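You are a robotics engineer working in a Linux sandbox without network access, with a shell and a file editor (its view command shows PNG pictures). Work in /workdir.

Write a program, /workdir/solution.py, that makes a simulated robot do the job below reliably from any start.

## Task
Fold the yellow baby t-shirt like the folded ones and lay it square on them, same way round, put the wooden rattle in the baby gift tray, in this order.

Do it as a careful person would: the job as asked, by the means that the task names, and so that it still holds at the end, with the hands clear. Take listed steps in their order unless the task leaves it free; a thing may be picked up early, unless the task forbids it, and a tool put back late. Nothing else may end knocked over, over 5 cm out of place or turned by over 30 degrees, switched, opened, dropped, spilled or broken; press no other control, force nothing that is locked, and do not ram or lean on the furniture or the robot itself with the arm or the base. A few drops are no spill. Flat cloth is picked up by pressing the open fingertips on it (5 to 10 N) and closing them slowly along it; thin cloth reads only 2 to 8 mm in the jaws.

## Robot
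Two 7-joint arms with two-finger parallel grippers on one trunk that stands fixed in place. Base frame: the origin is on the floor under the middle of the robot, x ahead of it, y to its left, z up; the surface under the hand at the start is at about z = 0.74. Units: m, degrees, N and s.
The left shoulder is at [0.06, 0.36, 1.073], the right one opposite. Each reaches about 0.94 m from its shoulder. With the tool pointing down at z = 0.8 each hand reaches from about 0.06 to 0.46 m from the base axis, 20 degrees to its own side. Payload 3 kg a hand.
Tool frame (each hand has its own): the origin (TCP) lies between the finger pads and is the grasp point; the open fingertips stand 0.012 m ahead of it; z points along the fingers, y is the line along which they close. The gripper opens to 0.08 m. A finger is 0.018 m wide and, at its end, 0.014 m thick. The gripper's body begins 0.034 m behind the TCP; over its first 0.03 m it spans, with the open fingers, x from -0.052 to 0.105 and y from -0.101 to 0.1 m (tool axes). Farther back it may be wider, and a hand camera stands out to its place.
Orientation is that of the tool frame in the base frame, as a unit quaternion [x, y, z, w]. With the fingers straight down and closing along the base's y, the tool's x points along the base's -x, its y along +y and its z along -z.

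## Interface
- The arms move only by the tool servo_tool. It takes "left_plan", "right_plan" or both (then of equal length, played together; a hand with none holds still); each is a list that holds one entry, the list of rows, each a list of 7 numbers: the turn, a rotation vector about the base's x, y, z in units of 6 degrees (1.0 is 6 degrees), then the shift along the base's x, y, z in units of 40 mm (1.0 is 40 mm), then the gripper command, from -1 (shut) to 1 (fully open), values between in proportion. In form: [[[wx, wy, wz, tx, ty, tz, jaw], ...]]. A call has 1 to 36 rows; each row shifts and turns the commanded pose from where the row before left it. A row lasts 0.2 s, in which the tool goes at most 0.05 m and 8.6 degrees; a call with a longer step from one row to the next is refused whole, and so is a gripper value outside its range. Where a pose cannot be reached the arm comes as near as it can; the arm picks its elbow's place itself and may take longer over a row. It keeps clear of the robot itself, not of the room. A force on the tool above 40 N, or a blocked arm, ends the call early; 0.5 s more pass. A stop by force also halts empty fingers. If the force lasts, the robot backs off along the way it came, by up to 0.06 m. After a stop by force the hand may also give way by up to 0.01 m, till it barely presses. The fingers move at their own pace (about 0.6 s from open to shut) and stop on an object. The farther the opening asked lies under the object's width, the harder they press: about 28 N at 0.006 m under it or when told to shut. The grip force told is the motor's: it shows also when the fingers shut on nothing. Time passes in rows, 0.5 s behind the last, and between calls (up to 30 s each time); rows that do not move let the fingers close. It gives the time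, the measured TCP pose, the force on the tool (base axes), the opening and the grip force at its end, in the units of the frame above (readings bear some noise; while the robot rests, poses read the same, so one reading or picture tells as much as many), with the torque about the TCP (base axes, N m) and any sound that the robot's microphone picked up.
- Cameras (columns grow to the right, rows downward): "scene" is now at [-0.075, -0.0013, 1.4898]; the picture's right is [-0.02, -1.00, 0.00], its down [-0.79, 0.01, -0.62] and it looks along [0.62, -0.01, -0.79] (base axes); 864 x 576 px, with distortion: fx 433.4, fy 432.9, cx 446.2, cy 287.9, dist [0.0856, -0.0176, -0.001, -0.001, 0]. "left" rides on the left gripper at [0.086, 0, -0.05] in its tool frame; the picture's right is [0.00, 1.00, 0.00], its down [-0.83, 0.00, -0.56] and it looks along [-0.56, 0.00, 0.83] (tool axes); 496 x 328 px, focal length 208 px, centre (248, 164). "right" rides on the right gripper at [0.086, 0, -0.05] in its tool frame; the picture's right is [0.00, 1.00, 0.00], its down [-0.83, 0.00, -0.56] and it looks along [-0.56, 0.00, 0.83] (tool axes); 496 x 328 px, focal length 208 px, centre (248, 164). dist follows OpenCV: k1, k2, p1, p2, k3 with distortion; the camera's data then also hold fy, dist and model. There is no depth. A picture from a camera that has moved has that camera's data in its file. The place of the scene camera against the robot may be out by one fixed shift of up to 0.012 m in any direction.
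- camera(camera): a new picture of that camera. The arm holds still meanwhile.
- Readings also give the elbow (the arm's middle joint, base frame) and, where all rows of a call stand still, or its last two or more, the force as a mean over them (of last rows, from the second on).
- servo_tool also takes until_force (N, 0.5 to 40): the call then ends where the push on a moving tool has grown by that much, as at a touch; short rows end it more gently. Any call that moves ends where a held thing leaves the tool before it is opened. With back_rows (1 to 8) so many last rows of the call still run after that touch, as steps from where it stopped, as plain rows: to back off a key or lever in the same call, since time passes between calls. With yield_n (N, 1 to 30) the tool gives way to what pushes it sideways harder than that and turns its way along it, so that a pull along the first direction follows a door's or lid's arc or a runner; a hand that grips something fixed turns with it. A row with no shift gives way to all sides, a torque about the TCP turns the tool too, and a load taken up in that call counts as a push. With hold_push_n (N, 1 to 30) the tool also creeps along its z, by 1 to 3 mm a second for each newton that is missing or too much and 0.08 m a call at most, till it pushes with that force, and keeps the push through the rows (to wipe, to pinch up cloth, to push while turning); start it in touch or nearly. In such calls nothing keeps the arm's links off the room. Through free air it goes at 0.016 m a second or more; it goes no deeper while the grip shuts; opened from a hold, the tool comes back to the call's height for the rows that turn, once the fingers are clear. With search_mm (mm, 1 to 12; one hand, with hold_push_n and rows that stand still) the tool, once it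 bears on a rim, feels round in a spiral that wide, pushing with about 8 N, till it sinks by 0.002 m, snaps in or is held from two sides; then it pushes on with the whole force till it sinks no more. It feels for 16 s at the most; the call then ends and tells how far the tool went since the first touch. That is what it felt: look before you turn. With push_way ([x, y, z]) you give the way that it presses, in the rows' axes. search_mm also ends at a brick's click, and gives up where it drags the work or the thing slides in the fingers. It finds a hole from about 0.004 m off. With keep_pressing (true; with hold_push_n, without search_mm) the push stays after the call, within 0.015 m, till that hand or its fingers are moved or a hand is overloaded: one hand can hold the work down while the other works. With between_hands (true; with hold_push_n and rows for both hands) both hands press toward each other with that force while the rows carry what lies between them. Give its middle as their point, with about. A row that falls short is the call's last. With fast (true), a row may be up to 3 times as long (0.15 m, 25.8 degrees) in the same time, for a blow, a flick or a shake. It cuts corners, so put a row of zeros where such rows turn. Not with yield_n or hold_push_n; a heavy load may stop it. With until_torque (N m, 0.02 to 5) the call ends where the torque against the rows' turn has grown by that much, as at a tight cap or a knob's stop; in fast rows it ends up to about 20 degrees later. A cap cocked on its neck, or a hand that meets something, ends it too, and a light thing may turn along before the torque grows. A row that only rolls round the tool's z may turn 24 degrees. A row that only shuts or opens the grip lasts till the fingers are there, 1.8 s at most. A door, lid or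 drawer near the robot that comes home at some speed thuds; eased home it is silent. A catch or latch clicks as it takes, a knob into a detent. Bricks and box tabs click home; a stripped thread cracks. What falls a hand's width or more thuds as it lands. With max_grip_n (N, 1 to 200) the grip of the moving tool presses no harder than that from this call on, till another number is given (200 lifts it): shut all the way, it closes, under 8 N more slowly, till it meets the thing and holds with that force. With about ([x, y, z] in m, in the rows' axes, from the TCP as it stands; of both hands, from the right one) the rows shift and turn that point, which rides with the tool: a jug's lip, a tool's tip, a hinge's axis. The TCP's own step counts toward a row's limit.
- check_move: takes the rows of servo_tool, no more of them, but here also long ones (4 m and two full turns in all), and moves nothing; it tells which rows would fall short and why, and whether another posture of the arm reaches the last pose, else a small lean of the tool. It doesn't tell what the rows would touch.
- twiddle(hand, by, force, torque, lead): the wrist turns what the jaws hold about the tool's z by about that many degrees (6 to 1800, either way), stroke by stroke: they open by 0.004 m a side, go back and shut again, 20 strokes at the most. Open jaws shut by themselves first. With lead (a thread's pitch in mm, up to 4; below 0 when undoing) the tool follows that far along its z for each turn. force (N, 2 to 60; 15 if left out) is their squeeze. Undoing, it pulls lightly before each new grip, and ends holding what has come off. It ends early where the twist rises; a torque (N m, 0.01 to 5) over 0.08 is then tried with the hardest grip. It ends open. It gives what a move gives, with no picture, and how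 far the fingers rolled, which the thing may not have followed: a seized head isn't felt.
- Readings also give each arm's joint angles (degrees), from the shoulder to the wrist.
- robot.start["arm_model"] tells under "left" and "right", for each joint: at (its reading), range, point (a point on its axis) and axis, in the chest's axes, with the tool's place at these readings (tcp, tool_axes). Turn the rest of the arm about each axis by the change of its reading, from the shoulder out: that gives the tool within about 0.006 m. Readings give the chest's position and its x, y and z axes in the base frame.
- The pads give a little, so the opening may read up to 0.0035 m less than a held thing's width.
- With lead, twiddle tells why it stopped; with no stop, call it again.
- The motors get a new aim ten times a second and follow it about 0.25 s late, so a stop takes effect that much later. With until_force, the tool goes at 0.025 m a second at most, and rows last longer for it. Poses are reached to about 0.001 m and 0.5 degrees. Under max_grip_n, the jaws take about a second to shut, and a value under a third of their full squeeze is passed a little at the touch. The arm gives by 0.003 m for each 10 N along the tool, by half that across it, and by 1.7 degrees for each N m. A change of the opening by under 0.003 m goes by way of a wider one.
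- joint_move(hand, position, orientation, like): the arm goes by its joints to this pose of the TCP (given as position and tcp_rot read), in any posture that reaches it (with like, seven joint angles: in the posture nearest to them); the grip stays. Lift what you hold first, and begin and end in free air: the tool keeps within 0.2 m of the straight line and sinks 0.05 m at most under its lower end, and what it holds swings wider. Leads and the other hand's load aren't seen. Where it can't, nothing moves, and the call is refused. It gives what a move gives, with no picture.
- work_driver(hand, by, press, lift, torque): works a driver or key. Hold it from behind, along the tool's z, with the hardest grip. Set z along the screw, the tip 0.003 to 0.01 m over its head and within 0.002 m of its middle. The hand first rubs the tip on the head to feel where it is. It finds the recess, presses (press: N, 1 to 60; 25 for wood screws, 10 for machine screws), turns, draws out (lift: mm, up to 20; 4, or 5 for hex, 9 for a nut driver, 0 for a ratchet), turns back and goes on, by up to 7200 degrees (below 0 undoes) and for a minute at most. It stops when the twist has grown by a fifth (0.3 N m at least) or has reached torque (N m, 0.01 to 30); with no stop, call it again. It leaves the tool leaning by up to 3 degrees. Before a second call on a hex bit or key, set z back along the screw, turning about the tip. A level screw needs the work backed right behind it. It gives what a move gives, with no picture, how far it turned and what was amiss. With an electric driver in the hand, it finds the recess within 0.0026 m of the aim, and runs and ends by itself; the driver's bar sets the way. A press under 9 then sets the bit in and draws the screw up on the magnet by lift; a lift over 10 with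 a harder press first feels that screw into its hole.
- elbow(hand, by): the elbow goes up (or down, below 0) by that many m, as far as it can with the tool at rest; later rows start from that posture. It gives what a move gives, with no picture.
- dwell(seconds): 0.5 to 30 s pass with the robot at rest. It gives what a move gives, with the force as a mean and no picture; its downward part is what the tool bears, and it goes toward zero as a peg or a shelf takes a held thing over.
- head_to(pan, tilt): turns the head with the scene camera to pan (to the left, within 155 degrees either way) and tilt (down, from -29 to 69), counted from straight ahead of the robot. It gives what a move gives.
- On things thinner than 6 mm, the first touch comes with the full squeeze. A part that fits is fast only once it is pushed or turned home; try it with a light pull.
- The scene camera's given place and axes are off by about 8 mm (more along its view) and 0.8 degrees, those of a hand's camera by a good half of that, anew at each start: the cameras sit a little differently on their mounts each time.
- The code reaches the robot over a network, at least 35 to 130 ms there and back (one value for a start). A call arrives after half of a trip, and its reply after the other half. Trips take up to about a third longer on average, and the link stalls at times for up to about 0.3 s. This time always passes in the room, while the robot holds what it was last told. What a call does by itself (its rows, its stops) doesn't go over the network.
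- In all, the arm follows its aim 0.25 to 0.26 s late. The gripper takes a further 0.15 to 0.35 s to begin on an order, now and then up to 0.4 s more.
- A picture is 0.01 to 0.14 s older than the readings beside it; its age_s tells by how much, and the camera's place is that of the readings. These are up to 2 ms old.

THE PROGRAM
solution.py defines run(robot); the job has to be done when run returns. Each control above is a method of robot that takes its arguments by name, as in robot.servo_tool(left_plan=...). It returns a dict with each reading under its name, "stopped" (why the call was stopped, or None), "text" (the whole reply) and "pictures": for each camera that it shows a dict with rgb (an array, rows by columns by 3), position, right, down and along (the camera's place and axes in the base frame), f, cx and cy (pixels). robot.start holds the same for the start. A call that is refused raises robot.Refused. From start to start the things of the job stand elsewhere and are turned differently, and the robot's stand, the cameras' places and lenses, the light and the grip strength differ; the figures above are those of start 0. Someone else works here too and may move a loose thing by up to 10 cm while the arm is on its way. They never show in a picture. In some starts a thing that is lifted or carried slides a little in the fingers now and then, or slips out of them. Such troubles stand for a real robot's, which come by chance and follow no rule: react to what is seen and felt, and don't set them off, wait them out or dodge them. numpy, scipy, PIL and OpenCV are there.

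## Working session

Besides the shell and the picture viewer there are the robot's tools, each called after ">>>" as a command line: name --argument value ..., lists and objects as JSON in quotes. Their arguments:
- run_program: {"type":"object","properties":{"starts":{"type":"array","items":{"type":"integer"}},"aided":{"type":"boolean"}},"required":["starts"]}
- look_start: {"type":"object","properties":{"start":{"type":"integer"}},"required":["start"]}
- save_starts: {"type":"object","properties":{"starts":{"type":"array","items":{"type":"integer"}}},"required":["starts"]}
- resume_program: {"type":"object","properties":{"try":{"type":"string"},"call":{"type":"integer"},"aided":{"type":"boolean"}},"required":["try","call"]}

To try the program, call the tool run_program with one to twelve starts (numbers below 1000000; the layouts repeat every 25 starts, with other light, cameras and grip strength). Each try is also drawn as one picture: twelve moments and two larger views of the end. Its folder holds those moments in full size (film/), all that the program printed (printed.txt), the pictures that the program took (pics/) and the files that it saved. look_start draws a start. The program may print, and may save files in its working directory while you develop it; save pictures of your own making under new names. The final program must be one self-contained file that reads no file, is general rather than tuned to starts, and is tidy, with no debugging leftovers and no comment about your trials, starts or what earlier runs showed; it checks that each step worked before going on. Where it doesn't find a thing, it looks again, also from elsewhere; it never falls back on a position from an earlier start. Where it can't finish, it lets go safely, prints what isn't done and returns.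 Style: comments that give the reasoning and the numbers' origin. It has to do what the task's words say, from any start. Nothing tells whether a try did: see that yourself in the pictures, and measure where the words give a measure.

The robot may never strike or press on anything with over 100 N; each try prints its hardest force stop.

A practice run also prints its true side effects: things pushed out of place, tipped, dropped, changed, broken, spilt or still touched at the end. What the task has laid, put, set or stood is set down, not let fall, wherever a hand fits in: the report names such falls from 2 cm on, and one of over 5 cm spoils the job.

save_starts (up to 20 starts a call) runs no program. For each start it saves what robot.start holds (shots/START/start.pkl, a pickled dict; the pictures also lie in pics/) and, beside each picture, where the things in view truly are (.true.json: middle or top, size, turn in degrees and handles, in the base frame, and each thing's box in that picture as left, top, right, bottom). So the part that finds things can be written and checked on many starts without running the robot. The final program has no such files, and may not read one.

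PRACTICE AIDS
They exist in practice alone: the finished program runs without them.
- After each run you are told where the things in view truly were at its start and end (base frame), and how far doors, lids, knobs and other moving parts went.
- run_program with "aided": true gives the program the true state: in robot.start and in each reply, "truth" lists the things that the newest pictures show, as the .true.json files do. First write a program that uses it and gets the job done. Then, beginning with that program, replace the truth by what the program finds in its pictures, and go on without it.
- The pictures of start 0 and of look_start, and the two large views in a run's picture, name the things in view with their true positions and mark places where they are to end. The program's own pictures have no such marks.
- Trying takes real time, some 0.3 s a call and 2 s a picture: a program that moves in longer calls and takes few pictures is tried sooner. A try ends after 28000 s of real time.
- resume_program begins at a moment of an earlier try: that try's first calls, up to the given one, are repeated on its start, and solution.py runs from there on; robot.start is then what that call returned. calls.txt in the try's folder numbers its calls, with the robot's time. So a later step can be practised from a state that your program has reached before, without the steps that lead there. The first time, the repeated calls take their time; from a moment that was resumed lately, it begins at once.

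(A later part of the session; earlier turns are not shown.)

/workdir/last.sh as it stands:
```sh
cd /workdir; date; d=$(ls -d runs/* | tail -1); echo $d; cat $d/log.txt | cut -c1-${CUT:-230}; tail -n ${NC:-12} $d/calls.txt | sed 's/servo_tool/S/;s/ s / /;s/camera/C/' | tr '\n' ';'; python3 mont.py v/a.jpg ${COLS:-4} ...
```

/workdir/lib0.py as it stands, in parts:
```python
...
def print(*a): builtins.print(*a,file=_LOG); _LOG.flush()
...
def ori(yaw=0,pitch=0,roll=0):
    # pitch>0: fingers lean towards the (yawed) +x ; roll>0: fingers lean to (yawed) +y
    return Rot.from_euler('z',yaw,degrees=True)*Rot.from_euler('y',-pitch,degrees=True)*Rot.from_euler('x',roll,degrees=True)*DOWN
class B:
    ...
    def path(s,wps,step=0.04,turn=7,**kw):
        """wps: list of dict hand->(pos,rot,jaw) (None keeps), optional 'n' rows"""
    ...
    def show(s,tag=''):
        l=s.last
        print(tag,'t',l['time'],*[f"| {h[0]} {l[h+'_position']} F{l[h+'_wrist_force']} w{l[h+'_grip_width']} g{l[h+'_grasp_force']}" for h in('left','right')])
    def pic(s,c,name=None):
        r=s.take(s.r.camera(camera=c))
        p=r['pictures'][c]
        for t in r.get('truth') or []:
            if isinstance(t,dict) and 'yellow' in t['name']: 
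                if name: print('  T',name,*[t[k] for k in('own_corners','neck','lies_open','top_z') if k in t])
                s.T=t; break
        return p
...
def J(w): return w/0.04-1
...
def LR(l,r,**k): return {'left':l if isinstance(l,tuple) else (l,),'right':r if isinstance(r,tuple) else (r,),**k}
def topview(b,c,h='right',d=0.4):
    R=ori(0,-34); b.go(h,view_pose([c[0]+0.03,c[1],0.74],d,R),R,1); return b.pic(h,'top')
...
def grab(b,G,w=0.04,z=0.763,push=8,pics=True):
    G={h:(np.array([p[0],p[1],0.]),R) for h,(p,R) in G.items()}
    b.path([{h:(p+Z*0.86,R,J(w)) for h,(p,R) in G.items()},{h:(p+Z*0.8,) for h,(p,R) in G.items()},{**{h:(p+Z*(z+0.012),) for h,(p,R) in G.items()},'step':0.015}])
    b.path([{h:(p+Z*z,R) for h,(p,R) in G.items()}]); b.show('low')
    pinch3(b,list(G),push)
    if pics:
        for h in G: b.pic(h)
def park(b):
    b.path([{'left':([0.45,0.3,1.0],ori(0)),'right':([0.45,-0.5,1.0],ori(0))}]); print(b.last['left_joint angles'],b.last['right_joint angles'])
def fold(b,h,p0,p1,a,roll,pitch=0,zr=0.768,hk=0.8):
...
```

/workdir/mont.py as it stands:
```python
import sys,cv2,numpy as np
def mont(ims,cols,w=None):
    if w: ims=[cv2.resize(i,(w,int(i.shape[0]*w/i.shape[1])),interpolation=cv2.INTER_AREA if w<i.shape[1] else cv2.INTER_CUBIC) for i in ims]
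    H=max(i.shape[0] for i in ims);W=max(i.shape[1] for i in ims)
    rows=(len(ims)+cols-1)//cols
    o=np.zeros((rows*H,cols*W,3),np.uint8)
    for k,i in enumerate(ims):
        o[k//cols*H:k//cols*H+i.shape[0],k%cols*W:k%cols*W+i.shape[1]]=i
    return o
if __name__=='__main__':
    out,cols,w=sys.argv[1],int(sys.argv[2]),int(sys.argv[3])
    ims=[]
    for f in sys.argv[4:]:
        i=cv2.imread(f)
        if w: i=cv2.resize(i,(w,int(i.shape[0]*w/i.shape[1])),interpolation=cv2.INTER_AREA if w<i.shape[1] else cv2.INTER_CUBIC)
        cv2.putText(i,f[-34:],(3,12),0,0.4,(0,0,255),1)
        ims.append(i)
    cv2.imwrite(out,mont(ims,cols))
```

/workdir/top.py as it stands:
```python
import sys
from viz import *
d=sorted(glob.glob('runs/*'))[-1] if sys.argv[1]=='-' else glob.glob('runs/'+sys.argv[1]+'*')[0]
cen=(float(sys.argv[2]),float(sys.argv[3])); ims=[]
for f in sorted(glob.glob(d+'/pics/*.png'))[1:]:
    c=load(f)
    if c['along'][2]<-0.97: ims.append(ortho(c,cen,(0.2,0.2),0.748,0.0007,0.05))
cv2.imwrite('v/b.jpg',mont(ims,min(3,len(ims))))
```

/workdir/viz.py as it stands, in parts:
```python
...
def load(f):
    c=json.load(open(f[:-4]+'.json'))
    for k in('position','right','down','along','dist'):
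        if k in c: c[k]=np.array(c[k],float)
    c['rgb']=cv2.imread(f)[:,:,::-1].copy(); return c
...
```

>>> resume_program --try "runs/010_start0" --call 12 --aided true

```text
start 0: the program ran to its end; ended at 68 s after 28 calls; force stops 0; side effects: none; picture: runs/014_start0/film.png
truly, at the start (base frame, m): yellow baby t-shirt middle [0.489, -0.143, 0.761], its own corners (two of the hem, then the upper outer ends) [[0.415, -0.211, 0.742], [0.467, -0.204, 0.761], [0.567, -0.237, 0.743], [0.467, -0.045, 0.741]], the middle of its top edge [0.569, -0.186, 0.748], 26% lying open; wooden rattle middle [0.734, 0.141, 0.76], turned -70.0 degrees; tray top [0.482, 0.197, 0.745], turned -91.0 degrees; folded baby t-shirt middle [0.537, 0.195, 0.775], turned -90.0 degrees; long lavender rose middle [0.696, 0.368, 0.754], turned 180.0 degrees; folded baby t-shirt middle [0.537, 0.194, 0.755], turned -91.0 degrees; short lavender rose middle [0.574, 0.412, 0.754], turned 0.0 degrees; long lavender rose middle [0.696, 0.457, 0.754], turned 180.0 degrees; baby gift tray middle [0.482, 0.197, 0.751], turned -91.0 degrees; handle peg middle [0.565, -0.531, 0.771], turned -90.0 degrees; short lavender rose middle [0.574, 0.502, 0.754], turned 0.0 degrees; peg block middle [0.565, -0.555, 0.757], turned -90.0 degrees; handle peg middle [0.565, -0.579, 0.771], turned -90.0 degrees; short divider middle [0.675, -0.555, 0.768], turned 0.0 degrees; long divider middle [0.75, -0.519, 0.768], turned 0.0 degrees; short lavender rose middle [0.575, 0.562, 0.754], turned 0.0 degrees
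truly, at the end (base frame, m): yellow baby t-shirt middle [0.524, -0.146, 0.744], its own corners (two of the hem, then the upper outer ends) [[0.698, -0.012, 0.748], [0.702, -0.265, 0.749], [0.432, -0.273, 0.741], [0.435, 0.047, 0.748]], the middle of its top edge [0.369, -0.156, 0.742], 93% lying open; wooden rattle middle [0.734, 0.141, 0.76], turned -70.0 degrees; tray top [0.482, 0.197, 0.745], turned -91.0 degrees; folded baby t-shirt middle [0.537, 0.195, 0.775], turned -90.0 degrees; long lavender rose middle [0.696, 0.368, 0.754], turned 180.0 degrees; baby gift tray middle [0.482, 0.197, 0.751], turned -91.0 degrees; folded baby t-shirt middle [0.537, 0.194, 0.755], turned -91.0 degrees; long lavender rose middle [0.696, 0.457, 0.754], turned 180.0 degrees; short lavender rose middle [0.574, 0.412, 0.754], turned 0.0 degrees; short lavender rose middle [0.574, 0.502, 0.754], turned 0.0 degrees; short lavender rose middle [0.575, 0.562, 0.754], turned 0.0 degrees
```

```bash
cd /workdir; bash last.sh 1
```

```text
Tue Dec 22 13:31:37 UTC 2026
runs/014_start0
start t 29.9 | l [0.5836, -0.0578, 0.7556] F[-1.3, 0.8, 8.3] w0.0024 g28.2 | r [0.5533, -0.2864, 0.7557] F[-2.1, -0.3, 7.9] w0.0032 g27.5
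lift t 33.9 | l [0.6882, -0.0232, 1.1038] F[-1.0, -2.7, 0.4] w0.0024 g28.2 | r [0.6884, -0.2699, 1.1084] F[0.0, 2.0, 0.0] w0.0032 g28.4
  T a [[0.698, -0.024, 1.094], [0.697, -0.269, 1.091], [0.722, -0.29, 0.86], [0.731, -0.021, 0.842]] [0.702, -0.177, 0.804] 0.2 1.109
laid t 37.4 | l [0.3996, -0.0198, 0.8389] F[0.4, -1.6, -0.4] w0.0024 g28.1 | r [0.3995, -0.2647, 0.8378] F[-0.9, 1.9, -0.2] w0.0032 g28.4
  T d [[0.41, -0.021, 0.829], [0.408, -0.264, 0.821], [0.54, -0.352, 0.748], [0.583, 0.025, 0.743]] [0.626, -0.172, 0.75] 0.74 0.838
  T a [[0.349, -0.025, 1.113], [0.349, -0.267, 1.104], [0.235, -0.298, 0.882], [0.246, 0.003, 0.867]] [0.264, -0.172, 0.819] 0.26 1.121
laid t 45.3 | l [0.6812, -0.0204, 0.7766] F[0.3, -3.1, -0.2] w0.0024 g27.9 | r [0.6789, -0.2686, 0.7735] F[-0.1, 2.4, 0.5] w0.0031 g28.6
  T d [[0.693, -0.022, 0.768], [0.69, -0.268, 0.758], [0.436, -0.351, 0.745], [0.43, 0.044, 0.745]] [0.365, -0.158, 0.742] 0.97 0.775
  T a [[0.698, -0.022, 1.099], [0.7, -0.267, 1.097], [0.704, -0.295, 0.862], [0.714, -0.012, 0.847]] [0.672, -0.176, 0.806] 0.18 1.114
laid t 52.3 | l [0.4004, -0.0225, 0.8362] F[0.1, -1.6, -0.3] w0.0024 g27.9 | r [0.4014, -0.2679, 0.8369] F[-0.6, 2.2, 1.0] w0.0031 g28.1
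  T d [[0.411, -0.023, 0.827], [0.411, -0.267, 0.82], [0.588, -0.277, 0.755], [0.576, 0.031, 0.742]] [0.627, -0.175, 0.742] 0.72 0.838
  T a [[0.348, -0.024, 1.114], [0.347, -0.269, 1.101], [0.294, -0.285, 0.861], [0.246, 0.0, 0.866]] [0.257, -0.165, 0.819] 0.29 1.121
laid t 60.3 | l [0.6837, -0.0209, 0.7747] F[0.0, -2.3, -0.2] w0.0024 g28.3 | r [0.6804, -0.2672, 0.7762] F[0.9, 0.9, 0.2] w0.0031 g27.8
  T d [[0.695, -0.022, 0.766], [0.692, -0.266, 0.762], [0.428, -0.273, 0.741], [0.435, 0.046, 0.749]] [0.368, -0.156, 0.742] 0.93 0.776
[-4.4, -22.4, 13.5, 152.0, 7.0, 50.1, 3.8] [-18.3, -17.4, -1.4, 148.5, -0.3, 49.0, -19.3]
  T top [[0.698, -0.012, 0.748], [0.702, -0.265, 0.749], [0.432, -0.273, 0.741], [0.435, 0.047, 0.748]] [0.369, -0.156, 0.742] 0.93 0.764
132.57215976715088
29 52.5 C;30 52.7 C;31 55.7 S;32 55.8 C;33 60.3 S;34 60.4 C;35 60.5 C;36 60.6 C;37 62.5 S;38 65.3 S;39 68.0 S;40 68.1 C;
```

View /workdir/v/a.jpg

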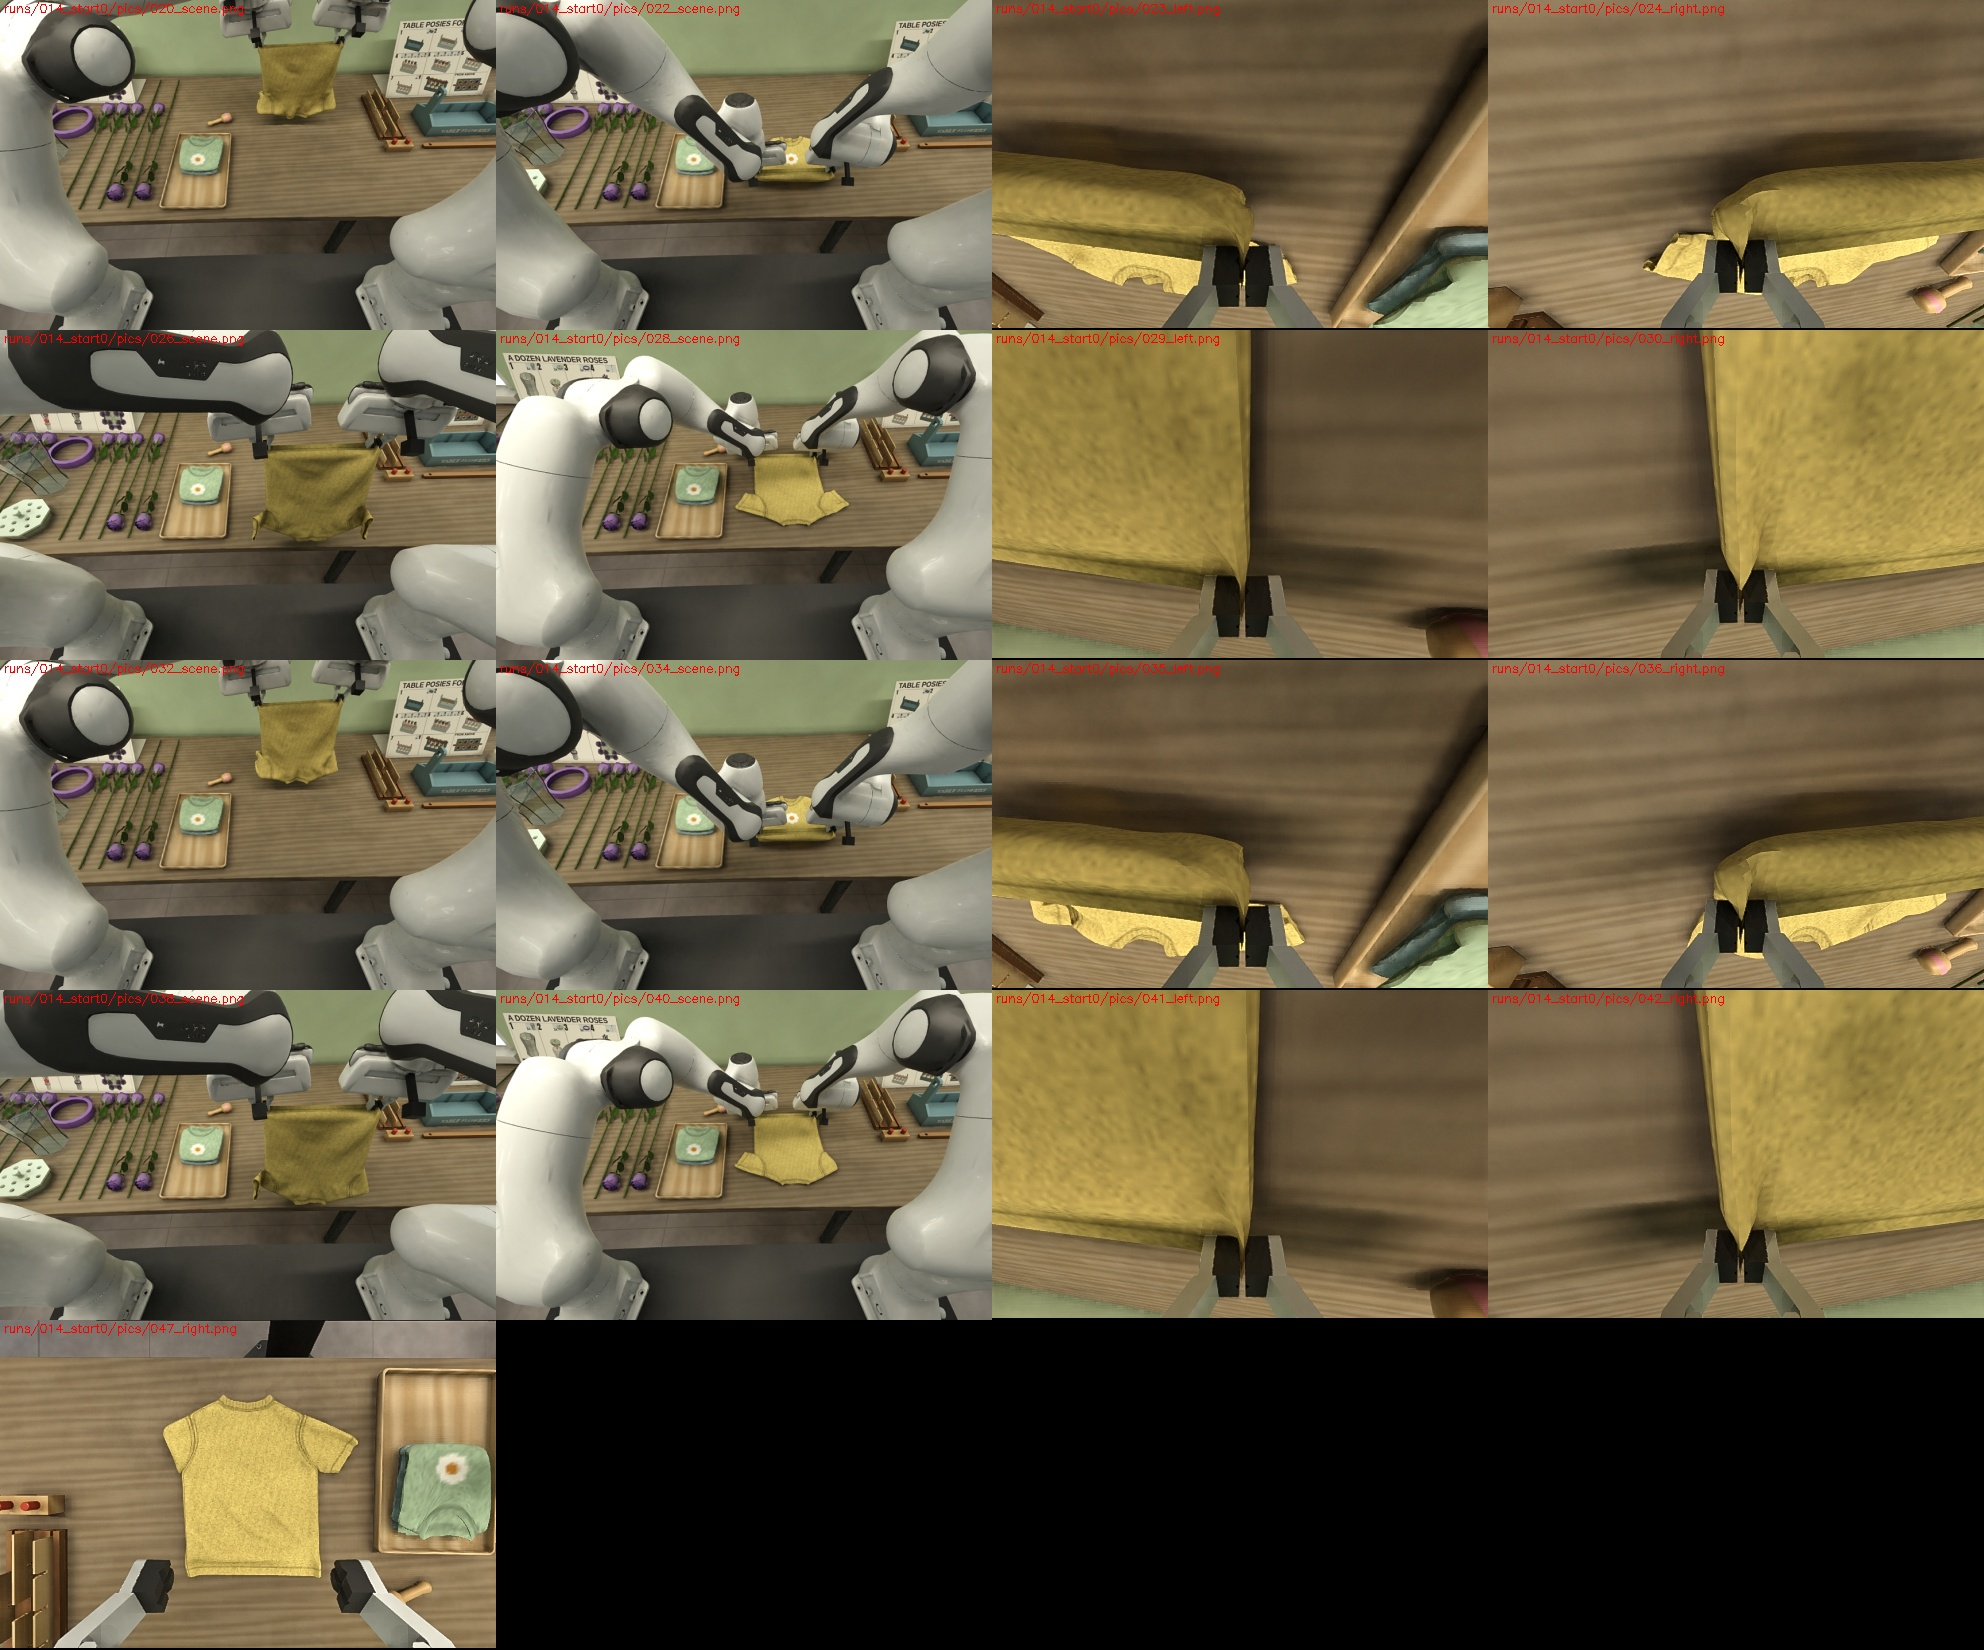

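```bash
cd /workdir; sed -n 18,26p runs/014_start0/calls.txt | tr '\n' ';'; cat > e13.py <<'E'
def run(robot):
    b=B(robot)
    t0=time.time()
    yl,yr=-0.024,-0.266
    W=lambda x,z,st=0.035,p=8:LR(([x,yl,z],ori(0,p,-8)),([x,yr,z],ori(0,p,8)),step=st)
    b.path([W(0.684,0.763),LR((None,None,J(0.03)),(None,None,J(0.03))),W(0.69,0.87)]); park(b)
    topview(b,[0.5,-0.15])
    c=np.array(b.T['own_corners'])[:,:2]; o=np.array(b.T['neck'])[:2]; u=(c[0]+c[1])/2-o; u/=np.linalg.norm(u); v=np.array([-u[1],u[0]]); a=np.degrees(np.arctan2(u[1],u[0])); o=o-u*0.01
    P=lambda s,t:o+u*s+v*t
    park(b)
    fold(b,'left',P(0.115,0.16),P(0.115,0.012),a,15)
    park(b)
    topview(b,[0.5,-0.15])
    fold(b,'right',P(0.115,-0.16),P(0.115,-0.012),a,-15,zr=0.773)
    topview(b,[0.5,-0.15])
    c=np.array(b.T['own_corners'])[:,:2]
    p=c[1]+v*0.008-u*0.015
    fold(b,'right',p,P((p-o)@u,-0.028),a,-15,8)
    topview(b,[0.5,-0.15]);park(b)
    c=np.array(b.T['own_corners'])[:,:2]
    p=c[0]-v*0.008-u*0.015
    fold(b,'left',p,P((p-o)@u,0.028),a,15,8)
    park(b);topview(b,[0.5,-0.15])
    print(time.time()-t0)
E
cat lib0.py e13.py > solution.py
python3 - <<'E'
import json,numpy as np
for s in range(15):
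    T=json.load(open(f'shots/{s}/pics/000_scene.true.json'))['things']
    st=[t for t in T if t['name']=='folded baby t-shirt'][0]; sh=[t for t in T if 'yellow' in t['name']][0]
    a=np.radians(st['yaw']+90);u=np.array([np.cos(a),np.sin(a)]);v=np.array([-u[1],u[0]]);c=np.array(st['centre'][:2])
    p=c+u*0.08-v*0.06
    print(s,c,st['yaw']+90,'R reach %.3f'%np.linalg.norm(p-[0.06,-0.36]),sh['centre'],[(t['name'][:9],t['centre'][:2]) for t in T if t['name'] in('peg block','long divider','wooden rattle')])
E
```

```text
18 37.7 s camera;19 40.7 s servo_tool;20 40.9 s camera;21 45.3 s servo_tool;22 45.4 s camera;23 45.5 s camera;24 45.6 s camera;25 48.6 s servo_tool;26 48.7 s camera;0 [0.537 0.195] 0.0 R reach 0.745 [0.489, -0.143, 0.761] [('wooden ra', [0.734, 0.141]), ('peg block', [0.565, -0.555]), ('long divi', [0.75, -0.519])]
1 [0.637 0.181] -6.0 R reach 0.804 [0.587, -0.08, 0.761] [('wooden ra', [0.831, 0.087])]
2 [0.536 0.296] 9.0 R reach 0.831 [0.453, 0.011, 0.761] [('wooden ra', [0.784, 0.337])]
3 [0.536 0.078] -5.0 R reach 0.664 [0.539, -0.177, 0.761] [('wooden ra', [0.826, 0.136])]
4 [0.531 0.182] 4.0 R reach 0.739 [0.494, -0.116, 0.761] [('wooden ra', [0.783, 0.171]), ('long divi', [0.75, -0.519]), ('peg block', [0.565, -0.555])]
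5 [0.522 0.121] 21.0 R reach 0.719 [0.516, -0.098, 0.762] [('wooden ra', [0.8, 0.051]), ('peg block', [0.515, -0.605]), ('long divi', [0.7, -0.569])]
6 [0.518 0.085] 4.0 R reach 0.668 [0.467, -0.231, 0.761] [('wooden ra', [0.739, 0.199]), ('long divi', [0.7, -0.569])]
7 [0.506 0.045] 3.0 R reach 0.634 [0.407, -0.243, 0.761] [('wooden ra', [0.759, 0.045])]
8 [0.492 0.198] -13.0 R reach 0.692 [0.508, -0.05, 0.761] [('wooden ra', [0.76, 0.211]), ('long divi', [0.7, -0.469]), ('peg block', [0.515, -0.505])]
9 [0.477 0.116] -1.0 R reach 0.646 [0.462, -0.128, 0.761] [('wooden ra', [0.735, 0.072]), ('peg block', [0.515, -0.605])]
10 [0.546 0.126] -2.0 R reach 0.705 [0.424, -0.129, 0.761] [('wooden ra', [0.777, 0.128])]
11 [0.528 0.052] -2.0 R reach 0.648 [0.514, -0.185, 0.761] [('wooden ra', [0.744, 0.128]), ('peg block', [0.565, -0.655])]
12 [0.508 0.129] -8.0 R reach 0.667 [0.489, -0.171, 0.761] [('wooden ra', [0.757, 0.217]), ('long divi', [0.7, -0.519]), ('peg block', [0.515, -0.555])]
13 [0.479 0.098] -2.0 R reach 0.635 [0.447, -0.153, 0.761] [('wooden ra', [0.737, 0.194])]
14 [0.523 0.115] 0.0 R reach 0.683 [0.444, -0.172, 0.761] [('wooden ra', [0.758, 0.138]), ('peg block', [0.565, -0.605])]
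```

>>> resume_program --try "runs/014_start0" --call 24 --aided true

```text
start 0: the program ran to its end; ended at 144 s after 36 calls; force stops 0; side effects: none; picture: runs/015_start0/film.png
truly, at the start (base frame, m): yellow baby t-shirt middle [0.489, -0.143, 0.761], its own corners (two of the hem, then the upper outer ends) [[0.415, -0.211, 0.742], [0.467, -0.204, 0.761], [0.567, -0.237, 0.743], [0.467, -0.045, 0.741]], the middle of its top edge [0.569, -0.186, 0.748], 26% lying open; wooden rattle middle [0.734, 0.141, 0.76], turned -70.0 degrees; tray top [0.482, 0.197, 0.745], turned -91.0 degrees; folded baby t-shirt middle [0.537, 0.195, 0.775], turned -90.0 degrees; long lavender rose middle [0.696, 0.368, 0.754], turned 180.0 degrees; folded baby t-shirt middle [0.537, 0.194, 0.755], turned -91.0 degrees; short lavender rose middle [0.574, 0.412, 0.754], turned 0.0 degrees; long lavender rose middle [0.696, 0.457, 0.754], turned 180.0 degrees; baby gift tray middle [0.482, 0.197, 0.751], turned -91.0 degrees; handle peg middle [0.565, -0.531, 0.771], turned -90.0 degrees; short lavender rose middle [0.574, 0.502, 0.754], turned 0.0 degrees; peg block middle [0.565, -0.555, 0.757], turned -90.0 degrees; handle peg middle [0.565, -0.579, 0.771], turned -90.0 degrees; short divider middle [0.675, -0.555, 0.768], turned 0.0 degrees; long divider middle [0.75, -0.519, 0.768], turned 0.0 degrees; short lavender rose middle [0.575, 0.562, 0.754], turned 0.0 degrees
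truly, at the end (base frame, m): yellow baby t-shirt middle [0.521, -0.156, 0.748], its own corners (two of the hem, then the upper outer ends) [[0.694, -0.112, 0.756], [0.697, -0.172, 0.756], [0.443, -0.202, 0.761], [0.438, -0.133, 0.763]], the middle of its top edge [0.366, -0.17, 0.742], 50% lying open; wooden rattle middle [0.734, 0.141, 0.76], turned -70.0 degrees; tray top [0.482, 0.197, 0.745], turned -91.0 degrees; folded baby t-shirt middle [0.537, 0.195, 0.775], turned -90.0 degrees; long lavender rose middle [0.696, 0.368, 0.754], turned 180.0 degrees; baby gift tray middle [0.482, 0.197, 0.751], turned -91.0 degrees; folded baby t-shirt middle [0.537, 0.194, 0.755], turned -91.0 degrees; long lavender rose middle [0.696, 0.457, 0.754], turned 180.0 degrees; short lavender rose middle [0.574, 0.412, 0.754], turned 0.0 degrees; short lavender rose middle [0.574, 0.502, 0.754], turned 0.0 degrees; short lavender rose middle [0.575, 0.562, 0.754], turned 0.0 degrees
```

```bash
cd /workdir; bash last.sh 1; python3 top.py - 0.53 -0.15
```

```text
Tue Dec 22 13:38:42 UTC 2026
runs/015_start0
[-2.6, -21.4, 11.5, 152.1, 5.5, 49.1, 4.5] [-19.3, -17.4, -0.5, 149.1, -0.3, 48.3, -19.5]
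  T top [[0.696, -0.016, 0.749], [0.699, -0.265, 0.748], [0.442, -0.352, 0.745], [0.431, 0.044, 0.745]] [0.367, -0.158, 0.742] 0.96 0.757
[-2.5, -21.6, 11.5, 152.1, 5.5, 49.2, 4.5] [-20.5, -17.3, 0.8, 148.5, 0.6, 49.2, -20.3]
low t 61.0 | l [0.4629, 0.0075, 0.763] F[0.2, -0.8, 1.2] w0.0394 g0.1 | r [0.4509, -0.4981, 1.0012] F[-0.8, 0.1, -0.1] w0.0801 g0.1
pinched t 63.3 | l [0.4632, 0.0062, 0.7547] F[-0.4, 1.1, 8.9] w0.0031 g28.0 | r [0.4507, -0.4982, 1.0013] F[-0.6, -0.8, -0.6] w0.0801 g0.1
folded t 67.8 | l [0.4682, -0.1389, 0.7647] F[-0.4, 1.0, 0.3] w0.0031 g27.7 | r [0.4509, -0.4981, 1.0012] F[0.5, -0.8, 0.2] w0.0801 g0.1
[1.4, -20.9, 7.5, 151.7, 3.7, 49.3, 6.1] [-20.6, -17.8, 0.9, 149.3, 0.1, 48.3, -19.8]
  T top [[0.7, -0.085, 0.752], [0.694, -0.262, 0.749], [0.442, -0.349, 0.746], [0.44, -0.114, 0.763]] [0.367, -0.149, 0.742] 0.76 0.779
low t 86.2 | l [0.452, 0.2994, 1.0011] F[0.9, -0.3, 0.6] w0.0203 g0.0 | r [0.4799, -0.3122, 0.7628] F[-0.3, 0.6, -0.6] w0.0399 g0.1
pinched t 88.4 | l [0.452, 0.2992, 1.0012] F[0.1, -0.4, -0.3] w0.0203 g0.1 | r [0.481, -0.3126, 0.7549] F[-0.8, -0.6, 6.7] w0.0035 g27.7
folded t 92.2 | l [0.4522, 0.2991, 1.0012] F[0.0, 0.3, -0.1] w0.0203 g0.0 | r [0.4691, -0.1637, 0.7696] F[0.4, 0.2, 0.7] w0.0035 g28.7
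  T top [[0.694, -0.092, 0.753], [0.695, -0.199, 0.75], [0.44, -0.202, 0.761], [0.436, -0.133, 0.763]] [0.365, -0.169, 0.742] 0.54 0.781
low t 104.1 | l [0.4521, 0.2992, 1.0012] F[0.1, 0.8, 0.1] w0.0203 g0.0 | r [0.6791, -0.1915, 0.763] F[0.1, 0.3, -0.4] w0.0399 g0.0
pinched t 106.3 | l [0.452, 0.2992, 1.0012] F[0.4, -0.3, -0.8] w0.0203 g0.0 | r [0.6804, -0.1915, 0.7578] F[-1.1, -0.2, 7.5] w0.0025 g27.9
folded t 108.6 | l [0.4521, 0.2992, 1.0012] F[-0.5, -0.3, 0.0] w0.0203 g0.0 | r [0.6782, -0.1695, 0.7643] F[-0.1, 0.4, -0.3] w0.0024 g27.9
  T top [[0.694, -0.091, 0.753], [0.694, -0.167, 0.756], [0.44, -0.202, 0.761], [0.436, -0.133, 0.763]] [0.365, -0.169, 0.742] 0.51 0.781
[1.4, -21.2, 7.4, 152.1, 3.7, 49.1, 6.0] [-7.4, -17.4, -12.4, 148.4, -4.5, 49.0, -16.4]
low t 125.3 | l [0.6788, -0.1007, 0.7637] F[-0.4, -0.1, 1.1] w0.0399 g0.0 | r [0.4517, -0.5004, 1.0] F[-0.3, 0.3, 0.7] w0.0799 g0.1
pinched t 131.7 | l [0.6814, -0.1013, 0.7569] F[-0.7, -0.4, 8.5] w0.0063 g11.1 | r [0.4516, -0.5003, 1.0] F[1.0, 0.3, 0.3] w0.0799 g0.1
folded t 133.9 | l [0.6795, -0.1126, 0.7632] F[0.8, 0.6, -0.4] w0.0051 g28.0 | r [0.4518, -0.5003, 1.0] F[0.2, 0.9, 0.2] w0.0799 g0.0
  TXT left hand out of reach, approached as far as the arm can: row 3 (row 3: the arm is stretched; short by 0.008 m and 0.0 degrees)
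[8.3, -20.4, 0.4, 151.5, 0.3, 48.8, 8.7] [-7.7, -17.5, -12.4, 148.5, -4.8, 48.9, -16.3]
  T top [[0.694, -0.112, 0.756], [0.697, -0.172, 0.756], [0.443, -0.202, 0.761], [0.438, -0.133, 0.763]] [0.366, -0.17, 0.742] 0.5 0.781
270.76305174827576
49 115.4 S;50 117.2 S;51 117.3 C;52 120.0 S;53 124.5 S;54 125.3 S;55 131.7 S;56 133.9 S;57 135.5 S;58 140.1 S;59 143.4 S;60 143.6 C;
```

View /workdir/v/b.jpg

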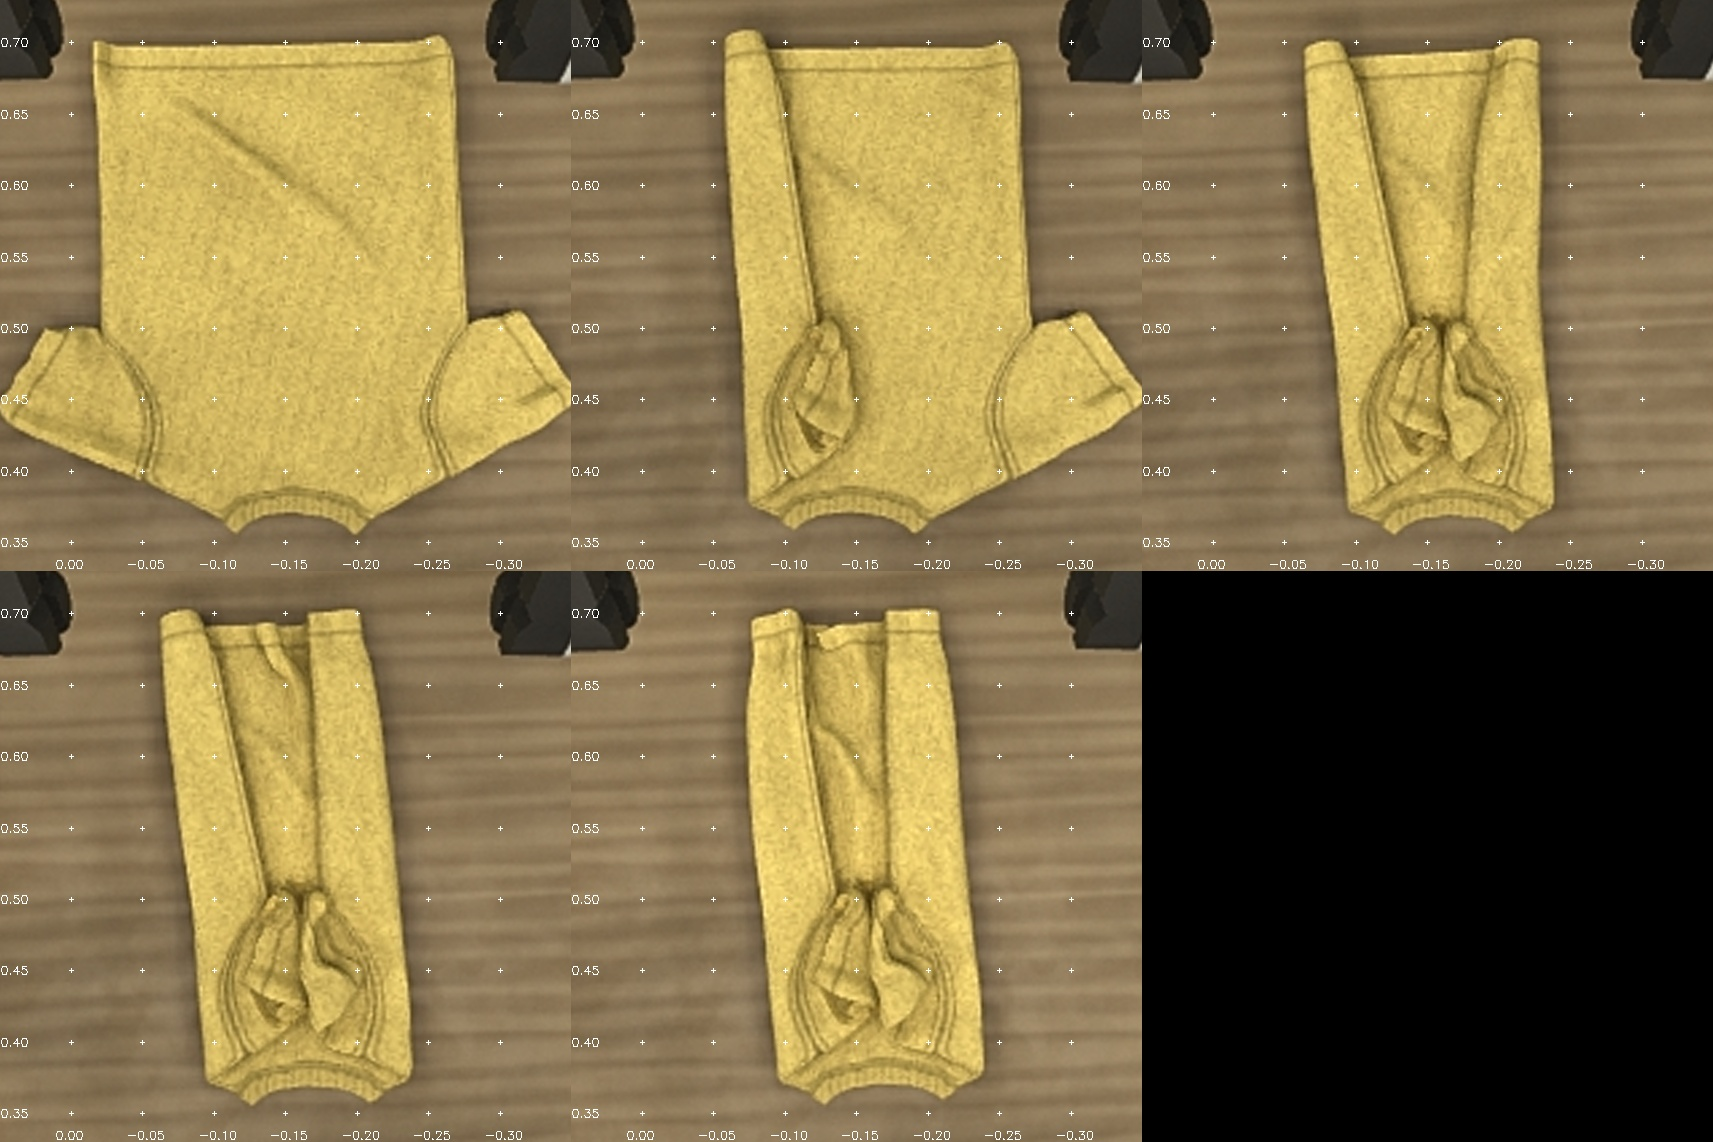

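```bash
cd /workdir; sed -n 24,32p runs/015_start0/calls.txt | tr '\n' ';'; cat > e14.py <<'E'
def fold2(b,h,p0,p1,a0,a1,roll,zr=0.768,hk=0.7):
    p0=np.array([*p0,0.]);p1=np.array([*p1,0.])
    grab(b,{h:(p0,ori(a0))},pics=True)
    r=np.linalg.norm(p1-p0)/2; w=[]
    for t in np.linspace(0,1,9)[1:]:
        w.append({h:(p0+(p1-p0)*(1-np.cos(np.pi*t))/2+Z*(0.757+(zr-0.757)*t+hk*r*np.sin(np.pi*t)),ori(a0+(a1-a0)*t,0,roll*t)),'step':0.025})
    b.path(w); b.show('folded'); b.pic(h)
    d=(p1-p0)/2/r
    b.path([{h:(None,None,J(0.02))},{h:(p1+d*0.02+Z*(zr+0.008),),'n':2},{h:(p1+d*0.025+Z*0.87,ori(a1))}])
def run(robot):
    b=B(robot)
    t0=time.time()
    b.pic('right')
    c=np.array(b.T['own_corners'])[:,:2]; o=np.array(b.T['neck'])[:2]; u=(c[0]+c[1])/2-o; u/=np.linalg.norm(u); v=np.array([-u[1],u[0]]); a=np.degrees(np.arctan2(u[1],u[0])); o=o-u*0.01
    P=lambda s,t:o+u*s+v*t
    fold2(b,'right',P(0.108,-0.172),P(0.108,-0.012),a+28,a-28,-20,zr=0.765)
    topview(b,[0.5,-0.15]); park(b)
    c=np.array(b.T['own_corners'])[:,:2]; o=np.array(b.T['neck'])[:2]-u*0.01; m=c[0]-v*0.125; u=(m-o)/np.linalg.norm(m-o); v=np.array([-u[1],u[0]]); a=np.degrees(np.arctan2(u[1],u[0]))
    fold2(b,'left',P(0.108,0.172),P(0.108,0.012),a-28,a+28,20,zr=0.768)
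    park(b)
    topview(b,[0.5,-0.15])
    print(time.time()-t0)
E
cat lib0.py e14.py > solution.py
```

```text
24 45.6 s camera;25 48.0 s servo_tool;26 51.6 s servo_tool;27 54.2 s servo_tool;28 54.3 s camera;29 56.9 s servo_tool;30 60.1 s servo_tool;31 61.0 s servo_tool;32 63.3 s servo_tool;
```

>>> resume_program --try "runs/015_start0" --call 28 --aided true

```text
start 0: the program ran to its end; ended at 96 s after 21 calls; force stops 0; side effects: none; picture: runs/016_start0/film.png
truly, at the start (base frame, m): yellow baby t-shirt middle [0.489, -0.143, 0.761], its own corners (two of the hem, then the upper outer ends) [[0.415, -0.211, 0.742], [0.467, -0.204, 0.761], [0.567, -0.237, 0.743], [0.467, -0.045, 0.741]], the middle of its top edge [0.569, -0.186, 0.748], 26% lying open; wooden rattle middle [0.734, 0.141, 0.76], turned -70.0 degrees; tray top [0.482, 0.197, 0.745], turned -91.0 degrees; folded baby t-shirt middle [0.537, 0.195, 0.775], turned -90.0 degrees; long lavender rose middle [0.696, 0.368, 0.754], turned 180.0 degrees; folded baby t-shirt middle [0.537, 0.194, 0.755], turned -91.0 degrees; short lavender rose middle [0.574, 0.412, 0.754], turned 0.0 degrees; long lavender rose middle [0.696, 0.457, 0.754], turned 180.0 degrees; baby gift tray middle [0.482, 0.197, 0.751], turned -91.0 degrees; handle peg middle [0.565, -0.531, 0.771], turned -90.0 degrees; short lavender rose middle [0.574, 0.502, 0.754], turned 0.0 degrees; peg block middle [0.565, -0.555, 0.757], turned -90.0 degrees; handle peg middle [0.565, -0.579, 0.771], turned -90.0 degrees; short divider middle [0.675, -0.555, 0.768], turned 0.0 degrees; long divider middle [0.75, -0.519, 0.768], turned 0.0 degrees; short lavender rose middle [0.575, 0.562, 0.754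], turned 0.0 degrees
truly, at the end (base frame, m): yellow baby t-shirt middle [0.525, -0.148, 0.747], its own corners (two of the hem, then the upper outer ends) [[0.704, -0.069, 0.752], [0.7, -0.224, 0.756], [0.454, -0.129, 0.75], [0.445, -0.163, 0.774]], the middle of its top edge [0.37, -0.143, 0.742], 60% lying open; wooden rattle middle [0.734, 0.141, 0.76], turned -70.0 degrees; tray top [0.482, 0.197, 0.745], turned -91.0 degrees; folded baby t-shirt middle [0.537, 0.195, 0.775], turned -90.0 degrees; long lavender rose middle [0.696, 0.368, 0.754], turned 180.0 degrees; baby gift tray middle [0.482, 0.197, 0.751], turned -91.0 degrees; folded baby t-shirt middle [0.537, 0.194, 0.755], turned -91.0 degrees; long lavender rose middle [0.696, 0.457, 0.754], turned 180.0 degrees; short lavender rose middle [0.574, 0.412, 0.754], turned 0.0 degrees; short lavender rose middle [0.574, 0.502, 0.754], turned 0.0 degrees; short lavender rose middle [0.575, 0.562, 0.754], turned 0.0 degrees
```

```bash
cd /workdir; bash last.sh 1; python3 top.py - 0.53 -0.15; python3 - <<'E'
import cv2
from mont import mont
a=cv2.imread('v/a.jpg');b=cv2.imread('v/b.jpg');a=cv2.resize(a,(b.shape[1],a.shape[0]*b.shape[1]//a.shape[1]));import numpy as np
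cv2.imwrite('v/c.jpg',np.vstack([a,b]))
E
```

```text
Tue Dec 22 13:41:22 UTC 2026
runs/016_start0
low t 58.0 | l [0.4504, 0.2999, 1.0003] F[-0.7, 1.2, 0.0] w0.0304 g0.0 | r [0.4745, -0.3244, 0.7631] F[0.8, 0.3, -0.6] w0.04 g0.0
pinched t 60.4 | l [0.4503, 0.2999, 1.0003] F[-0.1, 0.1, 0.0] w0.0304 g0.1 | r [0.475, -0.3246, 0.7566] F[-1.3, 0.3, 5.1] w0.0027 g28.2
folded t 64.3 | l [0.4503, 0.2998, 1.0004] F[-0.6, 0.2, -0.2] w0.0304 g0.1 | r [0.4651, -0.1648, 0.7634] F[-0.4, -0.2, 0.8] w0.0027 g27.9
  T top [[0.696, -0.017, 0.75], [0.702, -0.226, 0.755], [0.448, -0.139, 0.756], [0.431, 0.044, 0.745]] [0.369, -0.161, 0.742] 0.8 0.768
[-2.5, -21.4, 11.4, 152.0, 5.5, 49.1, 4.5] [-2.5, -18.3, -17.4, 148.4, -7.4, 49.7, -14.1]
low t 75.9 | l [0.4574, 0.0159, 0.7621] F[0.2, 0.1, 0.9] w0.0402 g0.2 | r [0.4497, -0.5011, 1.0021] F[0.1, 0.8, 0.6] w0.08 g0.0
pinched t 82.3 | l [0.4594, 0.0153, 0.7548] F[-0.8, 0.3, 8.9] w0.0043 g9.3 | r [0.4497, -0.5011, 1.0021] F[1.0, 0.2, 0.2] w0.08 g0.1
folded t 86.3 | l [0.4633, -0.1419, 0.7661] F[0.5, 0.0, 0.7] w0.0041 g8.9 | r [0.4499, -0.5011, 1.002] F[0.3, 1.1, 0.3] w0.08 g0.0
[14.0, -20.9, -5.6, 152.0, -2.5, 48.8, 10.3] [-2.5, -18.5, -17.4, 149.0, -7.3, 48.9, -14.1]
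  T top [[0.704, -0.069, 0.752], [0.7, -0.224, 0.756], [0.454, -0.129, 0.75], [0.445, -0.163, 0.774]] [0.37, -0.143, 0.742] 0.6 0.778
106.51300644874573
38 68.7 C;39 72.1 S;40 75.1 S;41 75.9 S;42 82.3 S;43 82.4 C;44 86.3 S;45 86.5 C;46 89.4 S;47 93.4 S;48 96.0 S;49 96.1 C;
```

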